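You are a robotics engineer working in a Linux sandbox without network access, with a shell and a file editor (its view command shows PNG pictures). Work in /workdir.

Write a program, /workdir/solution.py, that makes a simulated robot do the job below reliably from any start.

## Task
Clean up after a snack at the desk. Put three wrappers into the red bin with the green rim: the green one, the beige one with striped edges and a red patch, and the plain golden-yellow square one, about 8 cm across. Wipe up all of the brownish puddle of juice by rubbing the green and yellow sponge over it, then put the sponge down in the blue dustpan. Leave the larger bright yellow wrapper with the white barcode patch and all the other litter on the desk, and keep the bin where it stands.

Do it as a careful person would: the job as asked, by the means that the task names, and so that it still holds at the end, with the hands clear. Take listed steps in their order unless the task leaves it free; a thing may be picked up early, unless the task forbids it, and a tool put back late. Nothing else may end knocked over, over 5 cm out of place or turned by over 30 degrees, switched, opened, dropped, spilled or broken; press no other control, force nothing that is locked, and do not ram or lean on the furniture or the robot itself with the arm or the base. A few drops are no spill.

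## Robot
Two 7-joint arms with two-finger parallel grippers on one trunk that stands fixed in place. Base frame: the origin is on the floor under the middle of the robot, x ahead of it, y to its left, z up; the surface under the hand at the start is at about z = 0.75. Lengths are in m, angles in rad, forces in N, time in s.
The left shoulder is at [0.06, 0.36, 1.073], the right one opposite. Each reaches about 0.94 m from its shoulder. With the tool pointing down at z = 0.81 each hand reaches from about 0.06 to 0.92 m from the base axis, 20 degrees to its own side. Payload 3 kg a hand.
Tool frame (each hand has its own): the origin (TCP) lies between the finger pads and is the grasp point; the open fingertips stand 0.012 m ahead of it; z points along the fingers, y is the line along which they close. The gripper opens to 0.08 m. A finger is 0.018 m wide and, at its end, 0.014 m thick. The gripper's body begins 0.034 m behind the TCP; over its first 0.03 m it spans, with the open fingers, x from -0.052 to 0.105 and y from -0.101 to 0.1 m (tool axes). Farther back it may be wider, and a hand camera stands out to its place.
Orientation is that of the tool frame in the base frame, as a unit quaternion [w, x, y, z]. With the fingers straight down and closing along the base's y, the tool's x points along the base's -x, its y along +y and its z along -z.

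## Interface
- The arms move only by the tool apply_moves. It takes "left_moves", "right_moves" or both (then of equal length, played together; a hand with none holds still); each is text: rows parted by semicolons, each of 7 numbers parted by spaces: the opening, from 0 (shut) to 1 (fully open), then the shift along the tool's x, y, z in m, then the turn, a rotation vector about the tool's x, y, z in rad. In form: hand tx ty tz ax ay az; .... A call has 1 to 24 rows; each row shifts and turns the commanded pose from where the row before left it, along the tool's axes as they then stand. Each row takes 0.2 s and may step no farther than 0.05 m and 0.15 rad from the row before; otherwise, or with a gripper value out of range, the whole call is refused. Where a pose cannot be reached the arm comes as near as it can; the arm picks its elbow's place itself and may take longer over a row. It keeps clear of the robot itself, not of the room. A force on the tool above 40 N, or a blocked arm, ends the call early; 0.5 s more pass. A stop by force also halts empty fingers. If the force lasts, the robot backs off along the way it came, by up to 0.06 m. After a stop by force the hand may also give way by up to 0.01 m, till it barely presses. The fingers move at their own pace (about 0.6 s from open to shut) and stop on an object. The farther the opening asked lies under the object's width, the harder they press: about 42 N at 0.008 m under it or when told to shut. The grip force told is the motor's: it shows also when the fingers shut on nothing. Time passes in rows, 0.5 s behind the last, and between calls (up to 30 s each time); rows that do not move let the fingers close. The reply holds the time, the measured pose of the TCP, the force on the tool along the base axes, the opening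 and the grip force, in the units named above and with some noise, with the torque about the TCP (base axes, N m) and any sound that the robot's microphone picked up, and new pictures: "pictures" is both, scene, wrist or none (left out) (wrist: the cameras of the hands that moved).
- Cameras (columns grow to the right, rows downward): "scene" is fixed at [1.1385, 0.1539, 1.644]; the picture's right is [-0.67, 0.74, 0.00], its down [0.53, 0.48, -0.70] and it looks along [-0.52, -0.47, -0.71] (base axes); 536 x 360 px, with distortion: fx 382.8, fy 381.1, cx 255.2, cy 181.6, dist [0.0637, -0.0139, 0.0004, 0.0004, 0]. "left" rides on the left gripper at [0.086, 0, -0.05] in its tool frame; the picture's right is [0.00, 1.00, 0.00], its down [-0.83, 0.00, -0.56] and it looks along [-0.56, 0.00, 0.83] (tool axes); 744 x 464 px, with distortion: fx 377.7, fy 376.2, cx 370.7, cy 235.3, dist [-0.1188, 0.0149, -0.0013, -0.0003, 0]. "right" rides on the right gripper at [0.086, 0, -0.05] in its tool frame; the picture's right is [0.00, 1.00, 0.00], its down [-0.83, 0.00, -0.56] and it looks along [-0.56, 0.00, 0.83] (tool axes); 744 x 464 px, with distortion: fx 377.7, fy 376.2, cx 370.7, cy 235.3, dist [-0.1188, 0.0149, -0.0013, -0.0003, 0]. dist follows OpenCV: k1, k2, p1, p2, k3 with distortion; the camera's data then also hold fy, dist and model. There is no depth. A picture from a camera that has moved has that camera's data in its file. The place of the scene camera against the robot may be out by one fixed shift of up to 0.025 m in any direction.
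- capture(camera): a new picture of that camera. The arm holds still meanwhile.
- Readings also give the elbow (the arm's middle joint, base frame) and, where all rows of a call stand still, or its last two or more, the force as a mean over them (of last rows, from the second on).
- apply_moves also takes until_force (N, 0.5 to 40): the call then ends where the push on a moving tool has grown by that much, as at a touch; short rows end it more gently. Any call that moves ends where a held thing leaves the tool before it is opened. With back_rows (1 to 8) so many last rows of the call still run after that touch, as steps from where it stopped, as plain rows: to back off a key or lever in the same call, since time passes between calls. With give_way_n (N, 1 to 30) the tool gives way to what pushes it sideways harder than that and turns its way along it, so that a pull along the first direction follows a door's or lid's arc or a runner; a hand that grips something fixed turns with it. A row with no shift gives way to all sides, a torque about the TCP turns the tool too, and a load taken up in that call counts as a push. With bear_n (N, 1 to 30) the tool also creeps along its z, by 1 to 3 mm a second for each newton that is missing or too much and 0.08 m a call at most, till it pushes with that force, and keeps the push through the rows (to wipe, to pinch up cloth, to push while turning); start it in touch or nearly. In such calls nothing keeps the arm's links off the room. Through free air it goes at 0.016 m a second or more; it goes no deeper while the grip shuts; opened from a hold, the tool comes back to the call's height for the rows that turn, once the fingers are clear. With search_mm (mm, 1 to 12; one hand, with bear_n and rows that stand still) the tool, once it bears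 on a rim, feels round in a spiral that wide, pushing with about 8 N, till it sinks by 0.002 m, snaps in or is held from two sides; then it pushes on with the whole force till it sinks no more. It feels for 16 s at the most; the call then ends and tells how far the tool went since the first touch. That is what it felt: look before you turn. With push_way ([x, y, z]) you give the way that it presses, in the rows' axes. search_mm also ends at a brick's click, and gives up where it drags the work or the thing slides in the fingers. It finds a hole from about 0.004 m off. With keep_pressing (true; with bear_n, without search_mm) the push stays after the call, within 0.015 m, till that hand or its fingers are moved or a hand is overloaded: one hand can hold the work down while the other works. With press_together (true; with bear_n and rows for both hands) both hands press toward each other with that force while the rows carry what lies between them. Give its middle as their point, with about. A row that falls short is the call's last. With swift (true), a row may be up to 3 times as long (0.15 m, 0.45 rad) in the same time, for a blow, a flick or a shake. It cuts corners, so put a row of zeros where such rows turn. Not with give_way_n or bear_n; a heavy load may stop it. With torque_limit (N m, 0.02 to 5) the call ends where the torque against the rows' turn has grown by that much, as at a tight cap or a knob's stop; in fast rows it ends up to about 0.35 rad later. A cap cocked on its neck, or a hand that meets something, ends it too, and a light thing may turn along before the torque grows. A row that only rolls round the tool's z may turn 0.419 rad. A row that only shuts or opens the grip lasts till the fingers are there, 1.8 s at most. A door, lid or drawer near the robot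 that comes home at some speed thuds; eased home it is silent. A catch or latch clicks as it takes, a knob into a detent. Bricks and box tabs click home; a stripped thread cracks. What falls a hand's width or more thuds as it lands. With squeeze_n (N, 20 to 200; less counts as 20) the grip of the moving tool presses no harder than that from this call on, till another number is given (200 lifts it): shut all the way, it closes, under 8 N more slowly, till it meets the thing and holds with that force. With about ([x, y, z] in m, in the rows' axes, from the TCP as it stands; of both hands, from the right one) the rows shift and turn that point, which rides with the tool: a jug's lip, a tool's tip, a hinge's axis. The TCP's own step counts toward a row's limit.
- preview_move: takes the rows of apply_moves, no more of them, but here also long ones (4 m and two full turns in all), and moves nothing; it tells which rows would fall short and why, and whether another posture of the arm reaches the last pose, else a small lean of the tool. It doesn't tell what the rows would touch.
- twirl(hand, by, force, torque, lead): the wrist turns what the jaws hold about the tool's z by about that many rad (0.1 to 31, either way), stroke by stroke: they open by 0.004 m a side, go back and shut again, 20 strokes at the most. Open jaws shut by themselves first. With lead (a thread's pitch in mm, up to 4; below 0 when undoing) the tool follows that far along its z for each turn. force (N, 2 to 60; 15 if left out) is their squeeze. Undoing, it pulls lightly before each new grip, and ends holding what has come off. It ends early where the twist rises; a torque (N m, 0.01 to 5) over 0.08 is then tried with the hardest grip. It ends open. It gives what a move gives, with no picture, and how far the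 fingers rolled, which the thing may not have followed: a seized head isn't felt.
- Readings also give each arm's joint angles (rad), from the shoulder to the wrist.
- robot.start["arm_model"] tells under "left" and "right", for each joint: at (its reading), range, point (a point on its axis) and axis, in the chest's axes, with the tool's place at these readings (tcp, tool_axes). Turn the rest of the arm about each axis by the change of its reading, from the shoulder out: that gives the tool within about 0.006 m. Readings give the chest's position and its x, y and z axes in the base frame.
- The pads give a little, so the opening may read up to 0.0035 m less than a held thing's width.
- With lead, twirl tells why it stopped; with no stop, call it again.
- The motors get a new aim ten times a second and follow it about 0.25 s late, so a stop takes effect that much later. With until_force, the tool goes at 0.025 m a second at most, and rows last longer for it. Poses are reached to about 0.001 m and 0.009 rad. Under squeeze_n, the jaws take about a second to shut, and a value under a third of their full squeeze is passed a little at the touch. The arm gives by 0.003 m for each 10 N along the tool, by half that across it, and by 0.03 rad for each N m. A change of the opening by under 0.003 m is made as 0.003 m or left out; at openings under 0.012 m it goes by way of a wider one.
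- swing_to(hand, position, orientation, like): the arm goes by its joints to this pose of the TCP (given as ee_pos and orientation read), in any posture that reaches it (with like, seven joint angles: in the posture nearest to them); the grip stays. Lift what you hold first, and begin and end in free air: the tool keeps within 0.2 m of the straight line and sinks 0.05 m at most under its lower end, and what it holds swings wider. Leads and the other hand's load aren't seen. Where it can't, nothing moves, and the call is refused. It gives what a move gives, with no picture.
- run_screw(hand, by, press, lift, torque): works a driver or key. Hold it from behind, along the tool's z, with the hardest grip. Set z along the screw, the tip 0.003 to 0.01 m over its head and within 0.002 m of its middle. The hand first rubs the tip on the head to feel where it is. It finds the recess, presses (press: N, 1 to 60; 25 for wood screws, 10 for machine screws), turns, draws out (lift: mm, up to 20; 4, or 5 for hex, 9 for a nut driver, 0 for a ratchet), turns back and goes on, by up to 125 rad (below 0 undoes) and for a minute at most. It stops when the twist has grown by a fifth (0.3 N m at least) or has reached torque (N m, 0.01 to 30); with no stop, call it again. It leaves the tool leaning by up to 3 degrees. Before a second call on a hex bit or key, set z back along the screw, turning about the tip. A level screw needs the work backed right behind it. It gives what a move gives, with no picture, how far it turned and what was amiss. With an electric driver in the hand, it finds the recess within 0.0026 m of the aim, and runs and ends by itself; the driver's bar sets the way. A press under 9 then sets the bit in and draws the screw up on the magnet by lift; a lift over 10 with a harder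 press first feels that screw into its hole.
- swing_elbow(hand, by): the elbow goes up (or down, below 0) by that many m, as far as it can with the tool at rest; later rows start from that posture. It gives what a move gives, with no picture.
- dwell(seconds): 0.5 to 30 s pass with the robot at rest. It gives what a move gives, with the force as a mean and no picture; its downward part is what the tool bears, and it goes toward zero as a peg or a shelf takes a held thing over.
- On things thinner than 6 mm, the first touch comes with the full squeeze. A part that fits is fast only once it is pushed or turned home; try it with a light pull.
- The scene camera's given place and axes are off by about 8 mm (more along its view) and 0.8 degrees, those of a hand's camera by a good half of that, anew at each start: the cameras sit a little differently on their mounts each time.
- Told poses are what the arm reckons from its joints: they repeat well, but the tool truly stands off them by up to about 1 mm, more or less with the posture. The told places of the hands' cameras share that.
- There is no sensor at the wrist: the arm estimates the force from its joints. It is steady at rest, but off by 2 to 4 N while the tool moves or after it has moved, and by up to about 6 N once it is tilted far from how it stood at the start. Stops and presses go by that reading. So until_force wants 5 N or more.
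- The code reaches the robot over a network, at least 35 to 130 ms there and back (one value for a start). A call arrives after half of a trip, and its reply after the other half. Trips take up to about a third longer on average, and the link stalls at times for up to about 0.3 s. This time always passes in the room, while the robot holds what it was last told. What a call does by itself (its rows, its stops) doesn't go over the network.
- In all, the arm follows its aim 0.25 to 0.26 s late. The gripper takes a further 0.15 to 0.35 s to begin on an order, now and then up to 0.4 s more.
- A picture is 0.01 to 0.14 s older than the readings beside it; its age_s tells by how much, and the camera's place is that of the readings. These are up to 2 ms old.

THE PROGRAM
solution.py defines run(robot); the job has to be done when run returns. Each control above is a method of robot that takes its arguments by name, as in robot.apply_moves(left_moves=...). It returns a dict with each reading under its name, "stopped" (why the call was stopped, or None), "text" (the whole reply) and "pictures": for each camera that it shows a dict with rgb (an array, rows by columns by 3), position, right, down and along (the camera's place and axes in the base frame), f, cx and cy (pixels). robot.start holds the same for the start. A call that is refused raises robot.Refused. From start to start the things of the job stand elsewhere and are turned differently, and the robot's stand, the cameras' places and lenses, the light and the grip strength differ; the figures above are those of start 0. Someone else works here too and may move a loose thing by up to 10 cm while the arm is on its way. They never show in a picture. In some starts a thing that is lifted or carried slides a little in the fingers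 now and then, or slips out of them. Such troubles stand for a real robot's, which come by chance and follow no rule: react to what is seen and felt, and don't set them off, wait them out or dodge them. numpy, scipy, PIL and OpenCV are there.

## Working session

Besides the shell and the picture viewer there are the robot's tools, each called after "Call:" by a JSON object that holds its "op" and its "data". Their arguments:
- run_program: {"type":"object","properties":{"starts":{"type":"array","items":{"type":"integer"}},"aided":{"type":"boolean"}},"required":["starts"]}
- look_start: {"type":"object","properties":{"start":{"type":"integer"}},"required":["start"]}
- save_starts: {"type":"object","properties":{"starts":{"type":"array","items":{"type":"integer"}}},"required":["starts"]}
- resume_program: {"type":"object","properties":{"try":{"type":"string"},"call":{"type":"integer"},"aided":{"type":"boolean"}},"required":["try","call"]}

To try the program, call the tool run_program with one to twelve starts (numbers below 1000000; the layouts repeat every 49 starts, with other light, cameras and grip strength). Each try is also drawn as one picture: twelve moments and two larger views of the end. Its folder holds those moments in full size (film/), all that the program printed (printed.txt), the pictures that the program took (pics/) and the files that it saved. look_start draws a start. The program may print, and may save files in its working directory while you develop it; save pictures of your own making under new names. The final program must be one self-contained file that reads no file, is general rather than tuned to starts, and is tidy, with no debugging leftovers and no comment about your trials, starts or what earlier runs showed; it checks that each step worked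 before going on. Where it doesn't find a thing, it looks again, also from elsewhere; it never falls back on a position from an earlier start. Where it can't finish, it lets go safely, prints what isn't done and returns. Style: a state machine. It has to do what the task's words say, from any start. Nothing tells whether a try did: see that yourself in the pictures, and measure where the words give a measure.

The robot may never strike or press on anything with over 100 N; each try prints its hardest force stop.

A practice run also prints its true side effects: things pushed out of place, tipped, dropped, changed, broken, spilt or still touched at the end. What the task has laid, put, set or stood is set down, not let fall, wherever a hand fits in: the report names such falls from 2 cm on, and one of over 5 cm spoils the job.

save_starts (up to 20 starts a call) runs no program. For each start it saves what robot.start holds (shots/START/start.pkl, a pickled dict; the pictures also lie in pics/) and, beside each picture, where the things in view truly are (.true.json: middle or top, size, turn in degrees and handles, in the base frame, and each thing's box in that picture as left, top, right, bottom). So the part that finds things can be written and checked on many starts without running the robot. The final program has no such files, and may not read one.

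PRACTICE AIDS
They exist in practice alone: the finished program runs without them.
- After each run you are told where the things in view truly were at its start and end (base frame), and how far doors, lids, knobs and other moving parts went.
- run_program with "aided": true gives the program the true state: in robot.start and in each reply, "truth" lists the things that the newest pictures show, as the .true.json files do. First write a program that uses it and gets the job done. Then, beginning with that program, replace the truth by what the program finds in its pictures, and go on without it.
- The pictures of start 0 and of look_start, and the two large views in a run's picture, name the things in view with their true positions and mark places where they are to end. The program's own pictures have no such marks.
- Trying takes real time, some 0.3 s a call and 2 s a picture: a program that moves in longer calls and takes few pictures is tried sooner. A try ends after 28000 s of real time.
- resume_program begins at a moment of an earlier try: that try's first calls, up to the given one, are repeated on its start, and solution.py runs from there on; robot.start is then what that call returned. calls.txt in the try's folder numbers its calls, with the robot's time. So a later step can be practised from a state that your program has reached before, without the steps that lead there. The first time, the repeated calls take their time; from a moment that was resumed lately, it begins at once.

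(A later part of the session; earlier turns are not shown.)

```bash
cd /workdir; cat dev/p1_base.py dev/p3_kin.py
```

```text
"""Cleans up a desk: three wrappers into the bin, the juice wiped up, the sponge into the dustpan.

The hand cameras find the things by colour and shape. Each pose of the hand is chosen among
many for reach and for clearance from what stands about. A state machine runs the steps, checks
each one by touch and by sight, and repeats what did not work.
"""
from collections import Counter
from contextlib import suppress
from dataclasses import dataclass, field
from enum import Enum, auto

import cv2
import numpy as np
from scipy import ndimage, optimize
from scipy.spatial import distance
from scipy.spatial.transform import Rotation

# Lengths are in m, angles in rad, forces in N.
DESK = 0.75
UP = np.array([0.0, 0.0, 1.0])
RANDOM = np.random.default_rng(0)

FINGERS_DOWN = np.diag([-1.0, 1.0, -1.0])
FULL_OPENING = 0.08
FINGERTIP = 0.012
WRIST_BEHIND_TCP = 0.207
WRIST_RANGE = 0.80
CAMERA_PLACE = np.array([0.086, 0.0, -0.05])
CAMERA_SLANT = 0.598

BIN_TOP = DESK + 0.202
BIN_MOUTH = 0.090
BIN_RIM = 0.112
SPONGE_HALF = np.array([0.046, 0.031, 0.016])
CAP_HEIGHT = DESK + 0.244
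RAIL_TOP = DESK + 0.130

# The dustpan's own frame: the origin is the middle of its floor, x runs towards the handle.
PAN_HALF = np.array([0.069, 0.084])
PAN_FLOOR = 0.003
PAN_WALL = 0.055
PAN_LIP = 0.022
PAN_HANDLE = 0.106


# ---------------------------------------------------------------------------------- geometry

def heading(angle):
    """Level unit vectors at these angles from the base's x."""
    return np.stack([np.cos(angle), np.sin(angle), np.zeros_like(angle)], axis=-1)


def along(angle, ahead, aside=0.0):
    """Level vectors given by their parts along a bearing and to the left of it."""
    return (heading(angle) * np.asarray(ahead)[..., None]
            + heading(angle + np.pi / 2) * np.asarray(aside)[..., None])


def bearing(vector):
    return np.arctan2(vector[..., 1], vector[..., 0])


def wrapped(angle, period=2 * np.pi):
    return (angle + period / 2) % period - period / 2


def turned(vector):
    return Rotation.from_rotvec(vector).as_matrix()


def at_height(point, z):
    return np.array([point[0], point[1], z])


def level_distance(a, b):
    return np.linalg.norm(np.asarray(a)[..., :2] - np.asarray(b)[..., :2], axis=-1)


def poses(position, yaw, ahead=0.0, aside=0.0):
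    """Poses of the hand as x, y, z, yaw and a level vector for its lean.

    At zero lean the fingers point down and the camera faces `yaw`. The fingertips lean `ahead`
    along that bearing and `aside` to the left of it.
    """
    yaw = np.asarray(yaw, float)
    lean = along(yaw, ahead, aside)[..., :2]
    position = np.broadcast_to(position, yaw.shape + (3,))
    return np.concatenate([position, yaw[..., None], lean], axis=-1)


def tool_axes(pose):
    tilt = turned(np.stack([pose[..., 5], -pose[..., 4], 0 * pose[..., 3]], axis=-1))
    return tilt @ turned(UP * pose[..., 3:4]) @ FINGERS_DOWN


def carrying(pose, point, place):
    """The poses shifted so that a point of the tool frame comes to lie at `place`."""
    offset = (tool_axes(pose) @ np.asarray(point)[..., None])[..., 0]
    return np.concatenate([place - offset, pose[..., 3:]], axis=-1)


def raised(pose, by):
    return pose + [0, 0, by, 0, 0, 0]


def combinations(*choices):
    return [grid.ravel() for grid in np.meshgrid(*choices, indexing="ij")]


def ring(centre, radius, z, spacing=0.015):
    angles = np.linspace(0, 2 * np.pi, int(2 * np.pi * radius / spacing) + 4, endpoint=False)
    return at_height(centre, z) + radius * heading(angles)


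def line(start, end, spacing=0.008):
    return np.linspace(start, end, int(np.linalg.norm(np.subtract(end, start)) / spacing) + 2)


# --------------------------------------------------------------------------------- kinematics

@dataclass
class Postures:
    """A batch of joint angles, with where they put the joints and the tool."""
    angles: np.ndarray
    joints: np.ndarray
    axes: np.ndarray
    position: np.ndarray
    rotation: np.ndarray


class Kinematics:
    LEAST_ELBOW_BEND = 0.62
    JOINT_MARGIN = 0.06

    def __init__(self, start, side):
        model = start["arm_model"][side]
        chest, frame = np.array(start["chest position"]), np.array(start["chest axes"])
        self.rest = np.array(model["at"])
        self.low, self.high = np.array(model["range"]).T
        self.low, self.high = self.low + self.JOINT_MARGIN, self.high - self.JOINT_MARGIN
        self.low[3] = self.LEAST_ELBOW_BEND
        self.points = chest + np.array(model["point"]) @ frame
        self.axes = np.array(model["axis"]) @ frame
        self.axes /= np.linalg.norm(self.axes, axis=1, keepdims=True)
        self.tcp = chest + np.array(model["tcp"]) @ frame
        self.tool = (np.array(model["tool_axes"]) @ frame).T
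        self.shoulder = self.points[0]
        self.sense = np.sign(self.axes[0, 2])

    def yaw_at(self, position, roll):
        """About the yaw that the hand has at this place with its last joint at `roll`."""
        return bearing(position - self.shoulder) - self.sense * roll

    def forward(self, angles):
        angles = np.atleast_2d(angles)
        rotation, shift = np.tile(np.eye(3), (len(angles), 1, 1)), np.zeros((len(angles), 3))
        joints, axes = [], []
        for point, axis, angle in zip(self.points, self.axes, (angles - self.rest).T):
            joints.append(rotation @ point + shift)
            axes.append(rotation @ axis)
            rotation = rotation @ turned(angle[:, None] * axis)
            shift = joints[-1] - rotation @ point
        return Postures(angles, np.stack(joints, 1), np.stack(axes, 1),
                        rotation @ self.tcp + shift, rotation @ self.tool)

    def solve(self, pose):
        """Elbow-up postures for a batch of poses, and by how much each falls short."""
        position, rotation = pose[:, :3], tool_axes(pose)
        aim = bearing(wrist_of(pose) - self.shoulder)
        far = np.clip((level_distance(position, self.shoulder) - 0.35) / 0.45, 0, 1)
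        angles = np.stack([self.sense * aim, 0.9 * far, 0 * far, 2.6 - 1.5 * far, 0 * far,
                           0.5 + 0.5 * far, self.sense * (aim - pose[:, 3])], axis=1)
        for _ in range(12):
            now = self.forward(np.clip(angles, self.low, self.high))
            twist = Rotation.from_matrix(rotation @ now.rotation.transpose(0, 2, 1)).as_rotvec()
            error = np.hstack([position - now.position, 0.3 * twist])
            columns = np.concatenate([np.cross(now.axes, now.position[:, None] - now.joints),
                                      0.3 * now.axes], axis=2)
            for _ in range(2):
                normal = columns.transpose(0, 2, 1) @ columns + 1e-4 * np.eye(6)
                step = (columns @ np.linalg.solve(normal, error[..., None]))[..., 0]
                stuck = (((now.angles <= self.low) & (step < 0))
                         | ((now.angles >= self.high) & (step > 0)))
                columns = columns * ~stuck[..., None]
            angles = now.angles + step / np.maximum(1, np.abs(step).max(axis=1)[:, None] / 0.35)
        return now, np.linalg.norm(error, axis=1)


def wrist_of(pose):
    return pose[:, :3] - WRIST_BEHIND_TCP * tool_axes(pose)[:, :, 2]


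def hand_boxes(opening):
    """The fingers, then the hand, its camera and the wrist, as boxes in the tool frame."""
    tips, knuckles = opening / 2 + 0.014, opening / 2 + 0.028
    return np.array([
        [[-0.009, -tips, -0.012], [0.009, tips, FINGERTIP]],
        [[-0.010, -knuckles, -0.034], [0.010, knuckles, -0.012]],
        [[-0.021, -0.104, -0.060], [0.021, 0.104, -0.034]],
        [[-0.030, -0.104, -0.125], [0.030, 0.104, -0.060]],
        [[-0.056, -0.018, -0.092], [-0.020, 0.018, -0.046]],
        [[0.020, -0.016, -0.100], [0.110, 0.016, -0.049]],
        [[-0.042, 0.000, -0.160], [0.042, 0.100, -0.100]],
        [[-0.046, -0.046, -0.290], [0.046, 0.046, -0.100]]])


@dataclass
class Load:
    """What a hand holds, as a box in the tool frame that may be dented by `give`."""
    name: str
    centre: np.ndarray
    axes: np.ndarray
    half: np.ndarray
    give: float

    def outline(self, margin):
        return self.centre + corners(-self.half - margin, self.half + margin) @ self.axes.T

    def clearance(self, pose, points):
        rotation = tool_axes(pose)
        return box_clearance(pose[:, :3] + rotation @ self.centre, rotation @ self.axes,
                             [[-self.half, self.half]], points)


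def near(points, places, margin):
    inside = (points > places.min(axis=0) - margin) & (points < places.max(axis=0) + margin)
    return points[inside.all(axis=1)].astype(np.float32)


def box_clearance(position, rotation, boxes, points):
    """For each frame, the least distance from boxes that ride on it to the points."""
    least = np.full(len(position), 1.0)
    boxes = np.asarray(boxes, np.float32)
    for at in range(0, len(position), 40):
        part = slice(at, at + 40)
        outline = np.einsum("nij,kj->nki", rotation[part], corners(boxes[:, 0].min(axis=0),
                                                                   boxes[:, 1].max(axis=0)))
        close = near(points, (position[part, None] + outline).reshape(-1, 3), 0.06)
        offsets = (close - position[part, None].astype(np.float32)).transpose(0, 2, 1)
        local = rotation[part].transpose(0, 2, 1).astype(np.float32) @ offsets
        for low, high in boxes[..., None]:
            gap = np.maximum(np.maximum(low - local, local - high), 0)
            squares = (gap * gap).sum(axis=1).min(axis=1, initial=1.0)
            least[part] = np.minimum(least[part], np.sqrt(squares))
    return least


def segment_clearance(start, end, points):
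    """For each segment, its least distance to the points."""
    points = near(points, np.vstack([start, end]), 0.12)
    direction = end - start
    squared = (direction * direction).sum(axis=1, keepdims=True)
    reach = direction @ points.T - (direction * start).sum(axis=1, keepdims=True)
    share = np.clip(reach / squared, 0, 1)
    squares = distance.cdist(start, points, "sqeuclidean") - share * (2 * reach - share * squared)
    return np.sqrt(np.maximum(squares.min(axis=1, initial=1.0), 0))


def hand_clearance(pose, opening, points):
    """For each pose, the least distance from the hand to the points and its body to the desk."""
    boxes, rotation = hand_boxes(opening), tool_axes(pose)
    heights = (rotation[:, None, None, 2] * boxes[2:]).min(axis=2).sum(axis=2).min(axis=1)
    return np.minimum(box_clearance(pose[:, :3], rotation, boxes, points),
                      pose[:, 2] + heights - DESK)


def link_clearance(postures, points):
    """For each posture, the least distance from the forearm and the wrist to the points."""
    elbow, wrist, side = postures.joints[:, 3], postures.joints[:, 5], postures.axes[:, 5]
    column = postures.position - WRIST_BEHIND_TCP * postures.rotation[:, :, 2]
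    capsules = [(wrist, column, 0.058), (wrist, wrist + 0.085 * side, 0.050),
                (wrist, elbow, 0.055), (wrist + 0.085 * side, elbow + 0.02 * side, 0.045)]
    return np.min([segment_clearance(start, end, points) - radius
                   for start, end, radius in capsules], axis=0)
```

```bash
cd /workdir; cat dev/p4_plan.py
```

```text
# ----------------------------------------------------------------------------------- planning

UNFIT = 100.0
LEAST_CLEARANCE = 0.003
SPONGE_GRIP_DEPTH = 0.006


class Trouble(Exception):
    """A step did not work out."""


class OutOfReach(Trouble):
    """The arm has no clear pose or way to where it should go."""


@dataclass
class Plan:
    pose: np.ndarray
    cost: float
    values: dict


def placed(points, thing):
    """Points of a thing's own frame in the base frame; heights stay as they are."""
    return points @ turned(UP * thing.yaw).T + at_height(thing.centre, 0.0)


def chain(*points):
    return np.vstack([line(a, b) for a, b in zip(points, points[1:])])


def surface_points(name, thing):
    """Points on the outside of a thing that the arms have to keep off."""
    if name == "bin":
        wall = [(0.073 + 0.13 * h, DESK + h) for h in np.arange(0.02, 0.17, 0.024)]
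        rim = [(BIN_RIM, BIN_TOP - 0.026), (BIN_RIM - 0.002, BIN_TOP - 0.007),
               (BIN_RIM - 0.012, BIN_TOP), (BIN_MOUTH, BIN_TOP - 0.007)]
        return np.vstack([ring(thing.centre, radius, z) for radius, z in wall + rim])
    if name == "tumbler":
        wall = [(0.06, z) for z in np.arange(DESK + 0.04, CAP_HEIGHT + 0.01, 0.028)]
        return np.vstack([ring(thing.centre, radius, z, 0.02)
                          for radius, z in wall + [(0.035, CAP_HEIGHT + 0.04)]])
    if name == "rail":
        profile = [(0, -0.07), (0, -0.035), *np.linspace((0, 0), (0.12, 0.22), 7)]
        return placed(np.vstack([line((x, -0.6, RAIL_TOP + z), (x, 0.6, RAIL_TOP + z), 0.02)
                                 for x, z in profile]), thing)
    if name == "dustpan":
        (x, y), walls = PAN_HALF, []
        for top in (DESK + PAN_WALL, DESK + PAN_WALL / 2):
            walls.append(chain((-x, -y, DESK), (x - 0.028, -y, top), (x, -y, top), (x, y, top),
                               (x - 0.028, y, top), (-x, y, DESK)))
        top = DESK + PAN_WALL - 0.003
        handle = [line((x, side, top), (x + PAN_HANDLE, side, top)) for side in (-0.008, 0.008)]
        return placed(np.vstack(walls + handle), thing)
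    if name == "sponge":
        x, y, top = thing.half * [1, 1, 2] + DESK * UP
        return placed(chain((x, y, top), (-x, y, top), (-x, -y, top), (x, -y, top), (x, y, top)),
                      thing)
    if name == "large wrapper":
        edge = CHART[thing.mask & ~shrunk(thing.mask, CELL)][::4]
        return np.column_stack([edge, np.full(len(edge), DESK + 0.012)])
    return np.zeros((0, 3))


def obstacles(scene, but=None):
    return np.vstack([np.zeros((0, 3))] + [surface_points(name, thing)
                                           for name, thing in scene.things.items() if name != but])


def crowding(clearance, margin):
    """The cost of coming nearer to something than the margin."""
    return 3 * np.maximum(1 - clearance / margin, 0) ** 2


def unfit(excess):
    """A prohibitive cost wherever a bound is exceeded, sloping back towards that bound."""
    return np.where(excess > 0, UNFIT * (1 + 10 * excess), 0)


def covers(mask, places):
    cells = np.round((places[..., :2] - CHART_ORIGIN) / CELL).astype(int)
    cells = np.clip(cells, 0, np.array(mask.shape) - 1)
    return mask[cells[..., 0], cells[..., 1]]


def strain(arm, postures, shortfall):
    """The cost of joints near their limits and of poses out of reach."""
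    slack = np.minimum(postures.angles - arm.kinematics.low, arm.kinematics.high - postures.angles)
    return 0.2 * crowding(slack, 0.3).sum(axis=1) + unfit(shortfall - 0.0015)


def best_pose(arm, place, describe, points, margin, opening, **ranges):
    """Searches the hand's yaw and the named ranges for the cheapest pose that is clear and in reach.

    `describe(yaw, **values)` gives the poses and what they cost for the purpose at hand.
    """
    low, high = np.array([(arm.kinematics.low[6], arm.kinematics.high[6]), *ranges.values()]).T
    tried = RANDOM.uniform(low, high, (1500, len(low)))
    tried[::2, 1:] = (tried[::2, 1:] + (low + high)[1:]) / 3
    for spread in (0.12, 0.07, 0.04, 0.02, 0.0):
        values = dict(zip(ranges, tried[:, 1:].T))
        pose, cost = describe(arm.kinematics.yaw_at(place, tried[:, 0]), **values)
        postures, shortfall = arm.kinematics.solve(pose)
        clearance = np.minimum(hand_clearance(pose, opening, points),
                               link_clearance(postures, points))
        cost = (cost + crowding(clearance, margin) + unfit(LEAST_CLEARANCE - clearance)
                + strain(arm, postures, shortfall) + 0.12 * np.abs(pose[:, 3] - arm.pose[3]))
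        elite = np.argsort(cost)[:20]
        steps = RANDOM.normal(0, spread, (300, len(low))) * (high - low) * np.r_[0.4, [1] * len(ranges)]
        tried = np.clip(np.vstack([tried[elite], np.tile(tried[elite], (15, 1)) + steps]), low, high)
    best = elite[0]
    return Plan(pose[best], cost[best], {name: value[best] for name, value in values.items()})


def spans(start, end):
    """How far apart two poses are, with turns counted by how far they swing the hand's body."""
    return np.linalg.norm((end - start) * [1, 1, 1, 0.11, 0.2, 0.2], axis=-1)


def route(arm, goal, points, margin=0.03):
    """The poses to pass on the way to the goal: straight there, or by one point aside or above."""
    start = arm.pose

    def body_clearance(pose):
        clearance = hand_clearance(pose, arm.opening, points)
        if arm.load is not None:
            clearance = np.minimum(clearance, arm.load.clearance(pose, points) + arm.load.give)
        return clearance

    def judge(vias, samples, with_links):
        share = np.linspace(0, 1, samples)[:, None]
        legs = [a[..., None, :] + share * (b - a)[..., None, :] for a, b in ((start, vias), (vias, goal))]
        pose = np.concatenate(legs, axis=1).reshape(-1, 6)
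        clearance, extra = body_clearance(pose), unfit(
            np.linalg.norm(wrist_of(pose) - arm.kinematics.shoulder, axis=1) - WRIST_RANGE - 0.01)
        if with_links:
            postures, shortfall = arm.kinematics.solve(pose)
            clearance = np.minimum(clearance, link_clearance(postures, points))
            extra = unfit(shortfall - max(0.003, shortfall[0] + 0.001))
        clearance = clearance.reshape(len(vias), 2, samples)
        lengths = np.stack([spans(start, vias), spans(vias, goal)], axis=1)
        least = min(LEAST_CLEARANCE, clearance[0, 0, 0] - 0.001, clearance[0, -1, -1] - 0.001)
        tightest = clearance.min(axis=(1, 2))
        return ((lengths * (1 + 3 * crowding(clearance, margin).mean(axis=2))).sum(axis=1)
                + 0.2 * crowding(tightest, margin) + unfit(least - tightest)
                + 3 * (arm.load is not None) * np.maximum(vias[:, 2] - max(start[2], goal[2]), 0)
                + extra.reshape(len(vias), -1).max(axis=1)), clearance

    middle = (start + goal)[None] / 2
    cost, clearance = judge(middle, 24, True)
    if cost[0] < UNFIT and clearance.min() >= min(margin, *clearance[0, [0, -1], [0, -1]]) - 0.002:
        return [goal]
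    share, turn, x, y, rise = combinations([0, 0.5, 1], [0, 1], *[[-0.12, -0.05, 0, 0.05, 0.12]] * 2,
                                           [0.0, 0.06, 0.09, 0.16, 0.28])
    vias = start + np.column_stack([share] * 3 + [np.where(share == 0.5, turn, share)] * 3) * (goal - start)
    vias[:, :2] += np.column_stack([x, y])
    vias[:, 2] = np.where(rise > 0, max(start[2], goal[2]) + rise - 0.06, vias[:, 2])
    vias = np.unique(vias[vias[:, 2] < max(1.2, start[2], goal[2]) + 0.001], axis=0)
    cost, _ = judge(vias, 7, False)
    for batch in np.split(np.argsort(cost), [25, 75, 150])[:3]:
        exact, _ = judge(vias[batch], 24, True)
        if len(batch) and exact.min() < UNFIT:
            return [vias[batch[exact.argmin()]], goal]
    raise OutOfReach("there is no clear way for the arm")


def plan_look(arm, scene, target, reach, slant=CAMERA_SLANT, tilt=0.0, swerve=0.0):
    """A pose that shows the target `slant` off the fingers' line, `tilt` off the vertical."""
    points = obstacles(scene)
    tall = points[(points[:, 2] > target[2] + 0.07)]

    def describe(yaw, ahead, aside, further):
        pose = poses(target, yaw, ahead, aside)
        sight = np.array([-np.sin(slant), 0, np.cos(slant)])
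        pose = carrying(pose, CAMERA_PLACE + sight * (reach * further)[:, None], target)
        eye = pose[:, :3] + tool_axes(pose) @ CAMERA_PLACE
        off = np.arccos(np.clip((eye[:, 2] - target[2]) / (reach * further), -1, 1))
        facing = yaw - bearing(target - arm.kinematics.shoulder) - swerve
        return pose, (2 * (off - tilt) ** 2 + aside ** 2 + 0.5 * facing ** 2 + 4 * (further - 1) ** 2
                      + crowding(segment_clearance(eye, target + 0 * eye, tall), 0.06))

    return best_pose(arm, target, describe, points, 0.05, arm.opening,
                     ahead=(-0.5, 0.6), aside=(-0.4, 0.4), further=(0.8, 1.3))


def plan_hover(arm, scene, pose):
    """A pose a little over this one, for a last look."""
    def describe(yaw, x, y, z):
        hover = pose + np.column_stack([x, y, z, np.zeros((len(x), 3))])
        return hover, (x ** 2 + y ** 2 + (z - 0.11) ** 2) / 0.06 ** 2

    return best_pose(arm, pose[:3], describe, obstacles(scene), 0.03, FULL_OPENING,
                     x=(-0.07, 0.07), y=(-0.07, 0.07), z=(0.08, 0.14))


def plan_pinch(arm, scene, wrapper):
    """Both fingertips on the desk, on either side of the wrapper or on top of it."""
    inner = shrunk(wrapper.mask, 0.012)
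    footing = scene.bare | grown(wrapper.mask, 0.016)

    def describe(yaw, lean, ahead, aside):
        spot = at_height(wrapper.centre, DESK + 0.002) + along(yaw, ahead, aside)
        tips = spot + along(yaw, 0.0, np.array([[-0.06], [-0.045], [0.045], [0.06]]))
        pose = carrying(poses(spot, yaw, lean), [0, 0, FINGERTIP],
                        spot + 0.008 * np.abs(lean)[:, None] * UP)
        return pose, ((lean / 0.35) ** 2 + (ahead / 0.022) ** 2 + (aside / 0.014) ** 2
                      + 0.4 * (~covers(footing, tips)).sum(axis=0) + 5 * ~covers(inner, spot))

    return best_pose(arm, wrapper.centre, describe, obstacles(scene), 0.025, FULL_OPENING,
                     lean=(-0.52, 0.52), ahead=(-0.04, 0.04), aside=(-0.03, 0.03))


def plan_drop(arm, scene, held_at):
    """The fingers in the bin's mouth, as low as the hand's body allows."""
    mouth = scene.things["bin"].centre

    def describe(yaw, ahead, aside, x, y, z):
        place = mouth + np.column_stack([x, y, z])
        pose = carrying(poses(mouth, yaw, ahead, aside), held_at, place)
        return pose, ((ahead ** 2 + aside ** 2) / 0.6 ** 2 + (x ** 2 + y ** 2) / 0.018 ** 2
                      + 25 * (pose[:, 2] - mouth[2] + 0.02))

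    return best_pose(arm, mouth, describe, obstacles(scene), 0.018, FULL_OPENING,
                     ahead=(-0.9, 0.9), aside=(-0.4, 0.4), x=(-0.03, 0.03), y=(-0.03, 0.03),
                     z=(-0.04, 0.04))


@dataclass
class SpongeGrip:
    """The hand leans by `lean` over the level sponge, whose middle is `offset` ahead of the TCP."""
    half: np.ndarray
    lean: float
    offset: float

    def pose(self, place, yaw, tilt=0.0, roll=0.0):
        """The hand's pose when the sponge rests on the level of `place`, its middle over it."""
        height = (2 * self.half[2] - SPONGE_GRIP_DEPTH + self.half[0] * np.abs(tilt)
                  - self.offset * tilt + self.half[1] * np.abs(roll) + 0 * yaw)
        return poses(place - along(yaw, self.offset) + UP * height[..., None], yaw,
                     self.lean + tilt, roll)

    def awkwardness(self):
        return (self.lean / 0.4) ** 2 + (self.offset / 0.022) ** 2

    def load(self):
        axes = tool_axes(poses(UP, 0.0, self.lean)).T
        centre = axes @ [self.offset, 0, SPONGE_GRIP_DEPTH - self.half[2]]
        return Load("sponge", centre, axes, self.half, give=0.0)


GRIP_RANGES = {"lean": (-0.48, 0.48), "offset": (-0.026, 0.026)}


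def plan_sponge_grip(arm, scene, sponge, wanted):
    """The fingers across the sponge's width, as near to the wanted grip as there is room for."""
    def describe(yaw, lean, offset, roll):
        skew = wrapped(yaw - sponge.yaw, np.pi)
        grip = SpongeGrip(sponge.half, lean, offset)
        pose = grip.pose(at_height(sponge.centre, DESK), yaw - skew)
        pose = poses(pose[:, :3], yaw, lean, roll)
        difference = SpongeGrip(sponge.half, lean - wanted.lean, offset - wanted.offset)
        return pose, (difference.awkwardness() + (skew / 0.2) ** 2 + (roll / 0.15) ** 2
                      + unfit(np.abs(skew) - 0.36))

    return best_pose(arm, sponge.centre, describe, obstacles(scene, but="sponge"), 0.022,
                     FULL_OPENING, roll=(-0.25, 0.25), **GRIP_RANGES)


def pan_overhang(pan, centre, yaw, half):
    """How far a box with this middle and yaw reaches past the dustpan's walls or its lip."""
    inside = np.abs((centre - pan.centre) @ turned(UP * pan.yaw))[..., :2]
    cosine, sine = np.abs(np.cos(yaw - pan.yaw)), np.abs(np.sin(yaw - pan.yaw))
    extent = np.stack([half[0] * cosine + half[1] * sine, half[0] * sine + half[1] * cosine], -1)
    return (inside + extent - PAN_HALF).max(axis=-1)


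def plan_stow(arm, scene, half, grip=None):
    """The sponge on the dustpan's floor, in the given grip or else in the one that suits best."""
    pan = scene.things["dustpan"]

    def describe(yaw, x, y, tilt, roll, **free_grip):
        held = grip or SpongeGrip(half, **free_grip)
        place = placed(np.column_stack([x, y, 0 * x + DESK + PAN_FLOOR]), pan)
        overhang = pan_overhang(pan, place, yaw, half)
        return held.pose(place, yaw, tilt, roll), (
            held.awkwardness() + (x ** 2 + y ** 2) / 0.035 ** 2 + (tilt / 0.15) ** 2
            + (roll / 0.12) ** 2 + crowding(-overhang, 0.016) + unfit(overhang + 0.002))

    return best_pose(arm, pan.centre, describe, obstacles(scene, but="sponge"), 0.012,
                     2 * half[1] + 0.012, x=(-0.036, 0.036), y=(-0.05, 0.05), tilt=(-0.25, 0.25),
                     roll=(-0.15, 0.15), **({} if grip else GRIP_RANGES))


def wiping_radii(stain, yaw, half):
    """The radii of the oval on which the sponge's middle has to go to cover all of a stain."""
    cells = CHART[stain.mask][::5] - stain.centre[:2].astype(np.float32)
    extent = np.stack([np.abs(heading(yaw + turn)[..., :2] @ cells.T).max(axis=-1)
                       for turn in (0, np.pi / 2)], axis=-1)
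    return np.maximum(extent + 0.022 - half[:2], 0.018)


def plan_wipe(arm, scene, stain, grip):
    """The sponge on the middle of the stain, turned so that its rounds keep off other things."""
    points = obstacles(scene, but="sponge")
    middle = at_height(stain.centre, DESK)

    def describe(yaw):
        radii = wiping_radii(stain, yaw, grip.half)
        swept = np.min([grip.load().clearance(
            grip.pose(middle + along(yaw, *(radii * heading(angle)[:2]).T), yaw), points)
            for angle in np.arange(8) * np.pi / 4], axis=0)
        return grip.pose(middle, yaw), crowding(swept, 0.04) + 20 * radii.max(axis=1)

    return best_pose(arm, middle, describe, points, 0.05, arm.opening)


def plan_set_aside(arm, scene, taker, grip):
    """The load on bare desk, where the arm that is to take it next reaches well."""
    room = ndimage.distance_transform_edt(scene.bare_now()) * CELL
    points = obstacles(scene, but=arm.load.name)
    here, shoulder = arm.pose[:3], taker.kinematics.shoulder

    def describe(yaw, x, y):
        spot = at_height(here, DESK) + np.column_stack([x, y, 0 * x])
        pose = grip.pose(spot, yaw) if grip else poses(spot + 0.025 * UP, yaw)
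        askew = wrapped(yaw - bearing(spot - shoulder), np.pi)
        return pose, (2 * np.hypot(x, y) + crowding(covers(room, spot), 0.07) + askew ** 2
                      + unfit(0.02 - covers(room, spot))
                      + (np.maximum(level_distance(spot, shoulder) - 0.6, 0) / 0.1) ** 2)

    return best_pose(arm, here, describe, points, 0.05, FULL_OPENING, x=(-0.45, 0.45), y=(-0.45, 0.45))
```

```bash
cd /workdir; cat dev/p5_arm.py dev/p6_job.py
```

```text
# ------------------------------------------------------------------------------------- motion

MOST_ROWS = 24
TOUCH_FORCE = 5.0


class Arm:
    """One arm with its hand: where it is, what it holds, and its moves."""

    def __init__(self, robot, side):
        self.robot, self.side, self.reading = robot, side, robot.start
        self.kinematics = Kinematics(robot.start, side)
        self.opening = FULL_OPENING
        self.load = None
        shoulder = self.kinematics.shoulder
        self.rest = poses([shoulder[0] + 0.32, 1.2 * shoulder[1], DESK + 0.45], 0.0)

    def read(self, name):
        return np.array(self.reading[f"{self.side}_{name}"], float)

    @property
    def rotation(self):
        return Rotation.from_quat(np.roll(self.read("orientation"), -1)).as_matrix()

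    @property
    def pose(self):
        position, fingers = self.read("ee_pos"), self.rotation[:, 2]
        lean = fingers[:2] / np.sinc(np.arccos(min(-fingers[2], 1.0)) / np.pi)
        upright = tool_axes(np.r_[position, 0.0, lean])
        about = self.kinematics.yaw_at(position, self.read("joint angles")[6])
        yaw = about + wrapped(np.arctan2(upright[:, 0] @ self.rotation[:, 1],
                                         upright[:, 1] @ self.rotation[:, 1]) - about)
        return np.r_[position, yaw, lean]

    def holds(self):
        """Whether something keeps the fingers from closing as far as they were told."""
        if self.opening > 0:
            return self.read("grasp_force") > 1.5
        return self.read("gripper_width") > 0.0003

    def play(self, path, **options):
        """Runs one row for each pose of the path; returns why it was stopped, if it was."""
        position, rotation, rows = self.read("ee_pos"), self.rotation, []
        for pose, axes in zip(path, tool_axes(np.asarray(path))):
            row = [self.opening / FULL_OPENING, *rotation.T @ (pose[:3] - position),
                   *Rotation.from_matrix(rotation.T @ axes).as_rotvec()]
            rows.append(" ".join(f"{value:.5f}" for value in row))
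            position, rotation = pose[:3], axes
        moves = {f"{self.side}_moves": "; ".join(rows)}
        self.reading = self.robot.apply_moves(**moves, pictures="none", **options)
        return self.reading["stopped"]

    def steps_to(self, goal, step):
        change = goal - self.pose
        count = max(np.linalg.norm(change[:3]) / step,
                    (abs(change[3]) + np.linalg.norm(change[4:])) / 0.13)
        return np.linspace(self.pose, goal, int(count) + 2)[1:]

    def move(self, goal, step=0.035):
        """Goes straight to a pose, and makes sure that it has arrived with its load."""
        stops = 0
        while stops < 3:
            path = self.steps_to(goal, step)
            stopped = self.play(path[:MOST_ROWS])
            if self.load is not None and not self.holds():
                raise Trouble(f"the {self.load.name} slipped out")
            if spans(self.pose, goal) < 0.006:
                return
            if stopped and "left the tool" not in stopped:
                raise Trouble(f"the arm was stopped: {stopped}")
            stops += len(path) <= MOST_ROWS or spans(self.pose, path[MOST_ROWS - 1]) > 0.02
        raise Trouble("the arm fell short")

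    def travel(self, goal, points):
        for pose in route(self, goal, points):
            tight = hand_clearance(np.linspace(self.pose, pose, 20), self.opening, points).min()
            self.move(pose, 0.02 if tight < 0.025 else 0.035)

    def touch_down(self, expected):
        """Sinks till the hand feels resistance; returns how far over the expected pose that is."""
        heights = np.r_[np.arange(0.05, 0.004, -0.005), np.arange(0.0035, -0.012, -0.0015)]
        for _ in range(3):
            path = [raised(expected, h) for h in heights if expected[2] + h < self.pose[2] - 0.0005]
            if not self.play(path, until_force=TOUCH_FORCE) or self.pose[2] < expected[2] + 0.003:
                break
        return self.pose[2] - expected[2]

    def set_fingers(self, opening, **options):
        self.opening = opening
        for _ in range(3):
            before = self.read("gripper_width")
            stopped = self.play([self.pose] * 2, **options)
            width = self.read("gripper_width")
            if not stopped and min(abs(width - before), abs(width - opening)) < 0.005:
                break

    def let_go(self, opening=FULL_OPENING):
        self.load = None
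        self.set_fingers(opening)

    def picture(self):
        return self.robot.capture(camera=self.side)["pictures"][self.side]


# ---------------------------------------------------------------------------------------- job

WRAPPERS = {"green wrapper": [GREEN], "beige wrapper": [BEIGE, TEAL, PALE],
            "golden wrapper": [YELLOW, BROWN]}
JOBS = {**{name: f"the {name} is not in the bin" for name in WRAPPERS},
        "puddle": "the puddle is not wiped up", "sponge": "the sponge is not in the dustpan"}
SEARCH_PLACES = np.array([[0.45, -0.15, DESK], [0.75, 0.00, DESK], [0.75, -0.55, DESK],
                          [0.70, 0.25, DESK], [0.40, -0.50, DESK], [0.35, 0.15, DESK]])
MOST_SETBACKS = 6
WIPING_FORCE = 6.0


class State(Enum):
    SURVEY = auto()
    CHOOSE = auto()
    PINCH_WRAPPER = auto()
    DISCARD_WRAPPER = auto()
    CHECK_BIN = auto()
    TAKE_SPONGE = auto()
    WIPE = auto()
    CHECK_PUDDLE = auto()
    STOW_SPONGE = auto()
    CHECK_DUSTPAN = auto()
    SET_ASIDE = auto()
    RECOVER = auto()
    FINISH = auto()
    DONE = auto()


class Cleanup:
    """The state machine. Each state is the method of its name, which returns the next state."""

    def __init__(self, robot):
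        self.robot = robot
        self.arms = [Arm(robot, "right"), Arm(robot, "left")]
        self.arm = self.arms[1]
        self.scene = Scene()
        self.job, self.done, self.setbacks = None, set(), Counter()
        self.last_places = {}
        self.in_bin = np.zeros(PALE + 1)
        self.surveyed = False
        self.grip = self.taker = self.stain = None

    def run(self):
        state = State.SURVEY
        while state is not State.DONE:
            try:
                state = getattr(self, state.name.lower())()
            except (Trouble, self.robot.Refused) as trouble:
                print(f"{state.name}: {trouble}")
                self.setbacks[self.job] += 1
                hopeless = state is State.FINISH or self.setbacks[self.job] > 2 * MOST_SETBACKS
                state = State.DONE if hopeless else State.RECOVER
        for job, complaint in JOBS.items():
            if job not in self.done:
                print(f"Not done: {complaint}.")

    # Looking and moving.

    def obstacles(self):
        return obstacles(self.scene, but=self.arm.load and self.arm.load.name)

    def use(self, arm):
        """Only one arm is out over the desk at a time."""
        if arm is not self.arm:
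            self.arm.travel(self.arm.rest, self.obstacles())
            self.arm = arm

    def go(self, plan, above=0.0):
        if plan.cost >= UNFIT:
            raise OutOfReach("no pose is both clear and in reach")
        self.arm.travel(raised(plan.pose, above), self.obstacles())

    def best_arm(self, planner, preferred):
        """The preferred arm with its plan, unless the other arm's plan is much better."""
        plan = planner(preferred)
        if plan.cost > 3:
            other = self.other(preferred)
            alternative = planner(other)
            if alternative.cost + 3 < plan.cost:
                return other, alternative
        return preferred, plan

    def other(self, arm):
        return self.arms[arm is self.arms[0]]

    def nearer_arm(self, place):
        return min(self.arms, key=lambda arm: level_distance(place, arm.kinematics.shoulder))

    def look(self):
        arm = self.arm
        return self.scene.take_in(arm.side, arm.picture(), float(arm.read("gripper_width")), arm.load)

    def look_at(self, place, reach, **how):
        if self.arm.load is None and level_distance(place, self.arm.kinematics.shoulder) > 0.95:
            self.use(self.nearer_arm(place))
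        self.go(plan_look(self.arm, self.scene, place, reach, **how))
        return self.look()

    def forget(self, name, place=None):
        thing = self.scene.things.pop(name, None)
        if place is not None or thing is not None:
            self.last_places[name] = at_height(thing.centre if place is None else place, DESK)

    def swerve(self):
        """After a setback, things are looked at from another side."""
        return (0.0, 0.6, -0.6)[self.setbacks[self.job] % 3]

    def search(self, name):
        """The thing as last seen. If it is not known, looks where it was, then everywhere."""
        views = [(place, 0.45, 0.0) for place in SEARCH_PLACES]
        if name in self.last_places:
            views[:0] = [(self.last_places[name], 0.36, side) for side in (0.0, -0.8)]
        for place, reach, side in views:
            if name not in self.scene.things:
                with suppress(OutOfReach):
                    self.look_at(place, reach, swerve=self.swerve() + side)
        return self.scene.things.get(name)

    def find(self, name):
        if self.search(name) is None:
            raise Trouble(f"the {name} is nowhere to be seen")
        return self.scene.things[name]

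    def inspect(self, name, reach):
        """A fresh, close sighting of a thing."""
        for side in (0.0, 0.6, -0.6):
            if name not in self.last_places:
                self.find(name)
            self.forget(name)
            _, seen = self.look_at(self.last_places[name], reach, swerve=self.swerve() + side)
            if name in seen and seen[name].whole:
                break
        return self.find(name)

    def approach(self, name, planner, preferred):
        """Hovers over a thing till a last look shows it where it was thought to be."""
        for _ in range(4):
            thing = self.find(name)
            arm, plan = self.best_arm(lambda arm: planner(arm, thing), preferred)
            if plan.cost >= UNFIT:
                self.forget(name)
                raise Trouble(f"the {name} is out of reach")
            self.use(arm)
            self.go(plan_hover(arm, self.scene, plan.pose))
            self.forget(name)
            _, seen = self.look()
            if name in seen and level_distance(seen[name].centre, thing.centre) < 0.03:
                plan = planner(arm, seen[name])
                self.go(plan, above=0.03)
                return seen[name], plan
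        raise Trouble(f"the {name} does not stay in sight")

    def lift(self, load):
        if not self.arm.holds():
            raise Trouble(f"the fingers missed the {load.name}")
        self.arm.load = load
        self.forget(load.name)
        self.arm.move(raised(self.arm.pose, 0.04), step=0.015)

    def put_down(self, plan, opening):
        """Lowers the load till it rests, lets go and leaves it."""
        self.go(plan, above=0.012)
        if self.arm.touch_down(plan.pose) > 0.015:
            raise Trouble(f"the {self.arm.load.name} met something on its way down")
        self.forget(self.arm.load.name, self.arm.pose)
        self.arm.let_go(opening)
        self.arm.move(raised(self.arm.pose, 0.035), step=0.015)
        self.arm.opening = FULL_OPENING

    # The states.

    def survey(self):
        for arm in self.arms:
            self.scene.take_in(arm.side, self.robot.start["pictures"][arm.side], FULL_OPENING)
        self.use(self.arms[0])
        mouth = self.find("bin").centre
        self.look_at(mouth + 0.15 * heading(0.3), 0.5, tilt=0.7)
        self.surveyed = True
        self.search("dustpan")
        return State.CHOOSE

    def choose(self):
        if not self.surveyed:
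            return State.SURVEY if self.setbacks[None] < MOST_SETBACKS else State.FINISH
        waiting = [job for job in JOBS
                   if job not in self.done and self.setbacks[job] < MOST_SETBACKS]
        if not waiting:
            return State.FINISH
        self.job = waiting[0]
        if self.job in WRAPPERS:
            return State.PINCH_WRAPPER
        if self.arm.load is None:
            return State.TAKE_SPONGE
        return State.WIPE if self.job == "puddle" else State.STOW_SPONGE

    def pinch_wrapper(self):
        self.taker = self.nearer_arm(self.find("bin").centre)
        wrapper, plan = self.approach(
            self.job, lambda arm, thing: plan_pinch(arm, self.scene, thing), self.taker)
        if self.arm.touch_down(plan.pose) > 0.012:
            raise Trouble("the fingers met something on their way down")
        self.arm.set_fingers(0.0, bear_n=4, squeeze_n=20)
        if self.arm.read("gripper_width") > 0.012:
            raise Trouble("the fingers shut on something thick")
        middle = self.arm.rotation.T @ (wrapper.centre - self.arm.pose[:3])
        self.lift(Load(self.job, 0.7 * middle + [0, 0, 0.012], np.eye(3),
                       np.array([0.05, 0.04, 0.03]), give=0.01))
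        return State.DISCARD_WRAPPER

    def discard_wrapper(self):
        plan = plan_drop(self.arm, self.scene, self.arm.load.centre)
        if plan.cost >= UNFIT:
            self.taker = self.other(self.arm)
            return State.SET_ASIDE
        self.go(plan, above=0.08)
        self.arm.move(plan.pose, step=0.015)
        self.last_places[self.job] = at_height(plan.pose, DESK)
        self.arm.let_go()
        self.arm.move(raised(plan.pose, 0.06), step=0.02)
        return State.CHECK_BIN

    def check_bin(self):
        """The wrapper is in the bin if its colours show there, or if it is nowhere else."""
        view, _ = self.look_at(at_height(self.find("bin").centre, DESK + 0.12), 0.36)
        before, self.in_bin = self.in_bin, bin_contents(view, self.find("bin").centre)
        self.debug = np.round(self.in_bin * 1e4, 1)
        gain = (self.in_bin - before)[WRAPPERS[self.job]].sum()
        if self.job in self.scene.things or (gain < 0.0001 and self.search(self.job) is not None):
            raise Trouble(f"the {self.job} has landed beside the bin")
        self.done.add(self.job)
        return State.CHOOSE

    def take_sponge(self):
        if self.job == "puddle" and self.stain is None:
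            self.inspect("puddle", 0.33)
        pan = self.inspect("dustpan", 0.38)
        half = self.find("sponge").half
        self.taker, stow = self.best_arm(lambda arm: plan_stow(arm, self.scene, half),
                                         self.nearer_arm(pan.centre))
        wanted = SpongeGrip(half, stow.values["lean"], stow.values["offset"])
        sponge, plan = self.approach(
            "sponge", lambda arm, thing: plan_sponge_grip(arm, self.scene, thing, wanted), self.taker)
        self.arm.play(self.arm.steps_to(plan.pose, 0.004), until_force=TOUCH_FORCE)
        if spans(self.arm.pose, plan.pose) > 0.005:
            raise Trouble("the fingers met something on their way down")
        self.arm.set_fingers(1.42 * sponge.half[1], squeeze_n=200)
        self.grip = SpongeGrip(sponge.half, plan.values["lean"], plan.values["offset"])
        self.lift(self.grip.load())
        return State.CHOOSE

    def wipe(self):
        stain = self.stain = self.find("puddle")
        plan = plan_wipe(self.arm, self.scene, stain, self.grip)
        self.go(plan, above=0.02)
        if self.arm.touch_down(plan.pose) > 0.012:
            raise Trouble("the sponge met something on its way down")
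        yaw, angles = plan.pose[3], np.linspace(0, 4 * np.pi, MOST_ROWS + 1)[1:]
        radii = wiping_radii(stain, yaw, self.grip.half)
        for way in (1, -1, 1, -1):
            path = np.tile(plan.pose, (MOST_ROWS, 1))
            path[:, :3] += along(yaw, radii[0] * np.cos(angles), way * radii[1] * np.sin(angles))
            path[:, 2] = self.arm.pose[2]
            self.arm.play(path, bear_n=WIPING_FORCE)
            if not self.arm.holds():
                raise Trouble("the sponge slipped out")
        self.arm.move(raised(self.arm.pose, 0.03), step=0.015)
        return State.CHECK_PUDDLE

    def check_puddle(self):
        stain = self.stain
        film, unseen = np.zeros_like(stain.mask), stain.mask
        for _ in range(3):
            view, _ = self.look_at(at_height(CHART[unseen].mean(axis=0), DESK), 0.19, slant=0.23)
            more_film, hidden = juice_left(view, self.scene.desk_chart(view), stain)
            film, unseen = film | more_film, unseen & hidden
            if unseen.sum() < 0.1 * stain.mask.sum():
                break
        else:
            raise Trouble("the puddle's place cannot be seen")
        self.debug = (film.sum(), unseen.sum(), stain.mask.sum())
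        self.forget("puddle")
        if film.any():
            self.setbacks[self.job] += 1
            self.scene.things["puddle"] = Sighting(at_height(CHART[film].mean(axis=0), DESK), 0.0,
                                                   mask=film)
        else:
            self.done.add("puddle")
        return State.CHOOSE

    def stow_sponge(self):
        plan = plan_stow(self.arm, self.scene, self.grip.half, self.grip)
        if plan.cost >= UNFIT or self.arm is not self.taker:
            return State.SET_ASIDE
        self.go(plan, above=0.07)
        self.put_down(plan, 2 * self.grip.half[1] + 0.012)
        return State.CHECK_DUSTPAN

    def check_dustpan(self):
        sponge = self.inspect("sponge", 0.34)
        pan = self.find("dustpan")
        if pan_overhang(pan, sponge.centre, sponge.yaw, sponge.half) > 0.012:
            raise Trouble("the sponge is not within the dustpan")
        self.done.add("sponge")
        return State.CHOOSE

    def set_aside(self):
        self.setbacks[self.job] += 1
        grip = self.grip if self.arm.load.name == "sponge" else None
        plan = plan_set_aside(self.arm, self.scene, self.taker, grip)
        self.go(plan, above=0.03)
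        self.put_down(plan, FULL_OPENING)
        return State.CHOOSE

    def recover(self):
        arm = self.arm
        load = arm.load
        if load is not None and arm.holds() and self.setbacks[self.job] <= MOST_SETBACKS + 1:
            arm.move(raised(arm.pose, 0.02), step=0.01)
            return State.SET_ASIDE
        if load is not None:
            self.forget(load.name, arm.pose)
        arm.let_go()
        if arm.pose[2] < DESK + 0.06:
            arm.move(raised(arm.pose, 0.035), step=0.015)
        if load is not None and load.name in WRAPPERS:
            if level_distance(arm.pose, self.find("bin").centre) < 0.2:
                return State.CHECK_BIN
        return State.CHOOSE

    def finish(self):
        self.arm.travel(self.arm.rest, self.obstacles())
        return State.DONE


def run(robot):
    Cleanup(robot).run()
```

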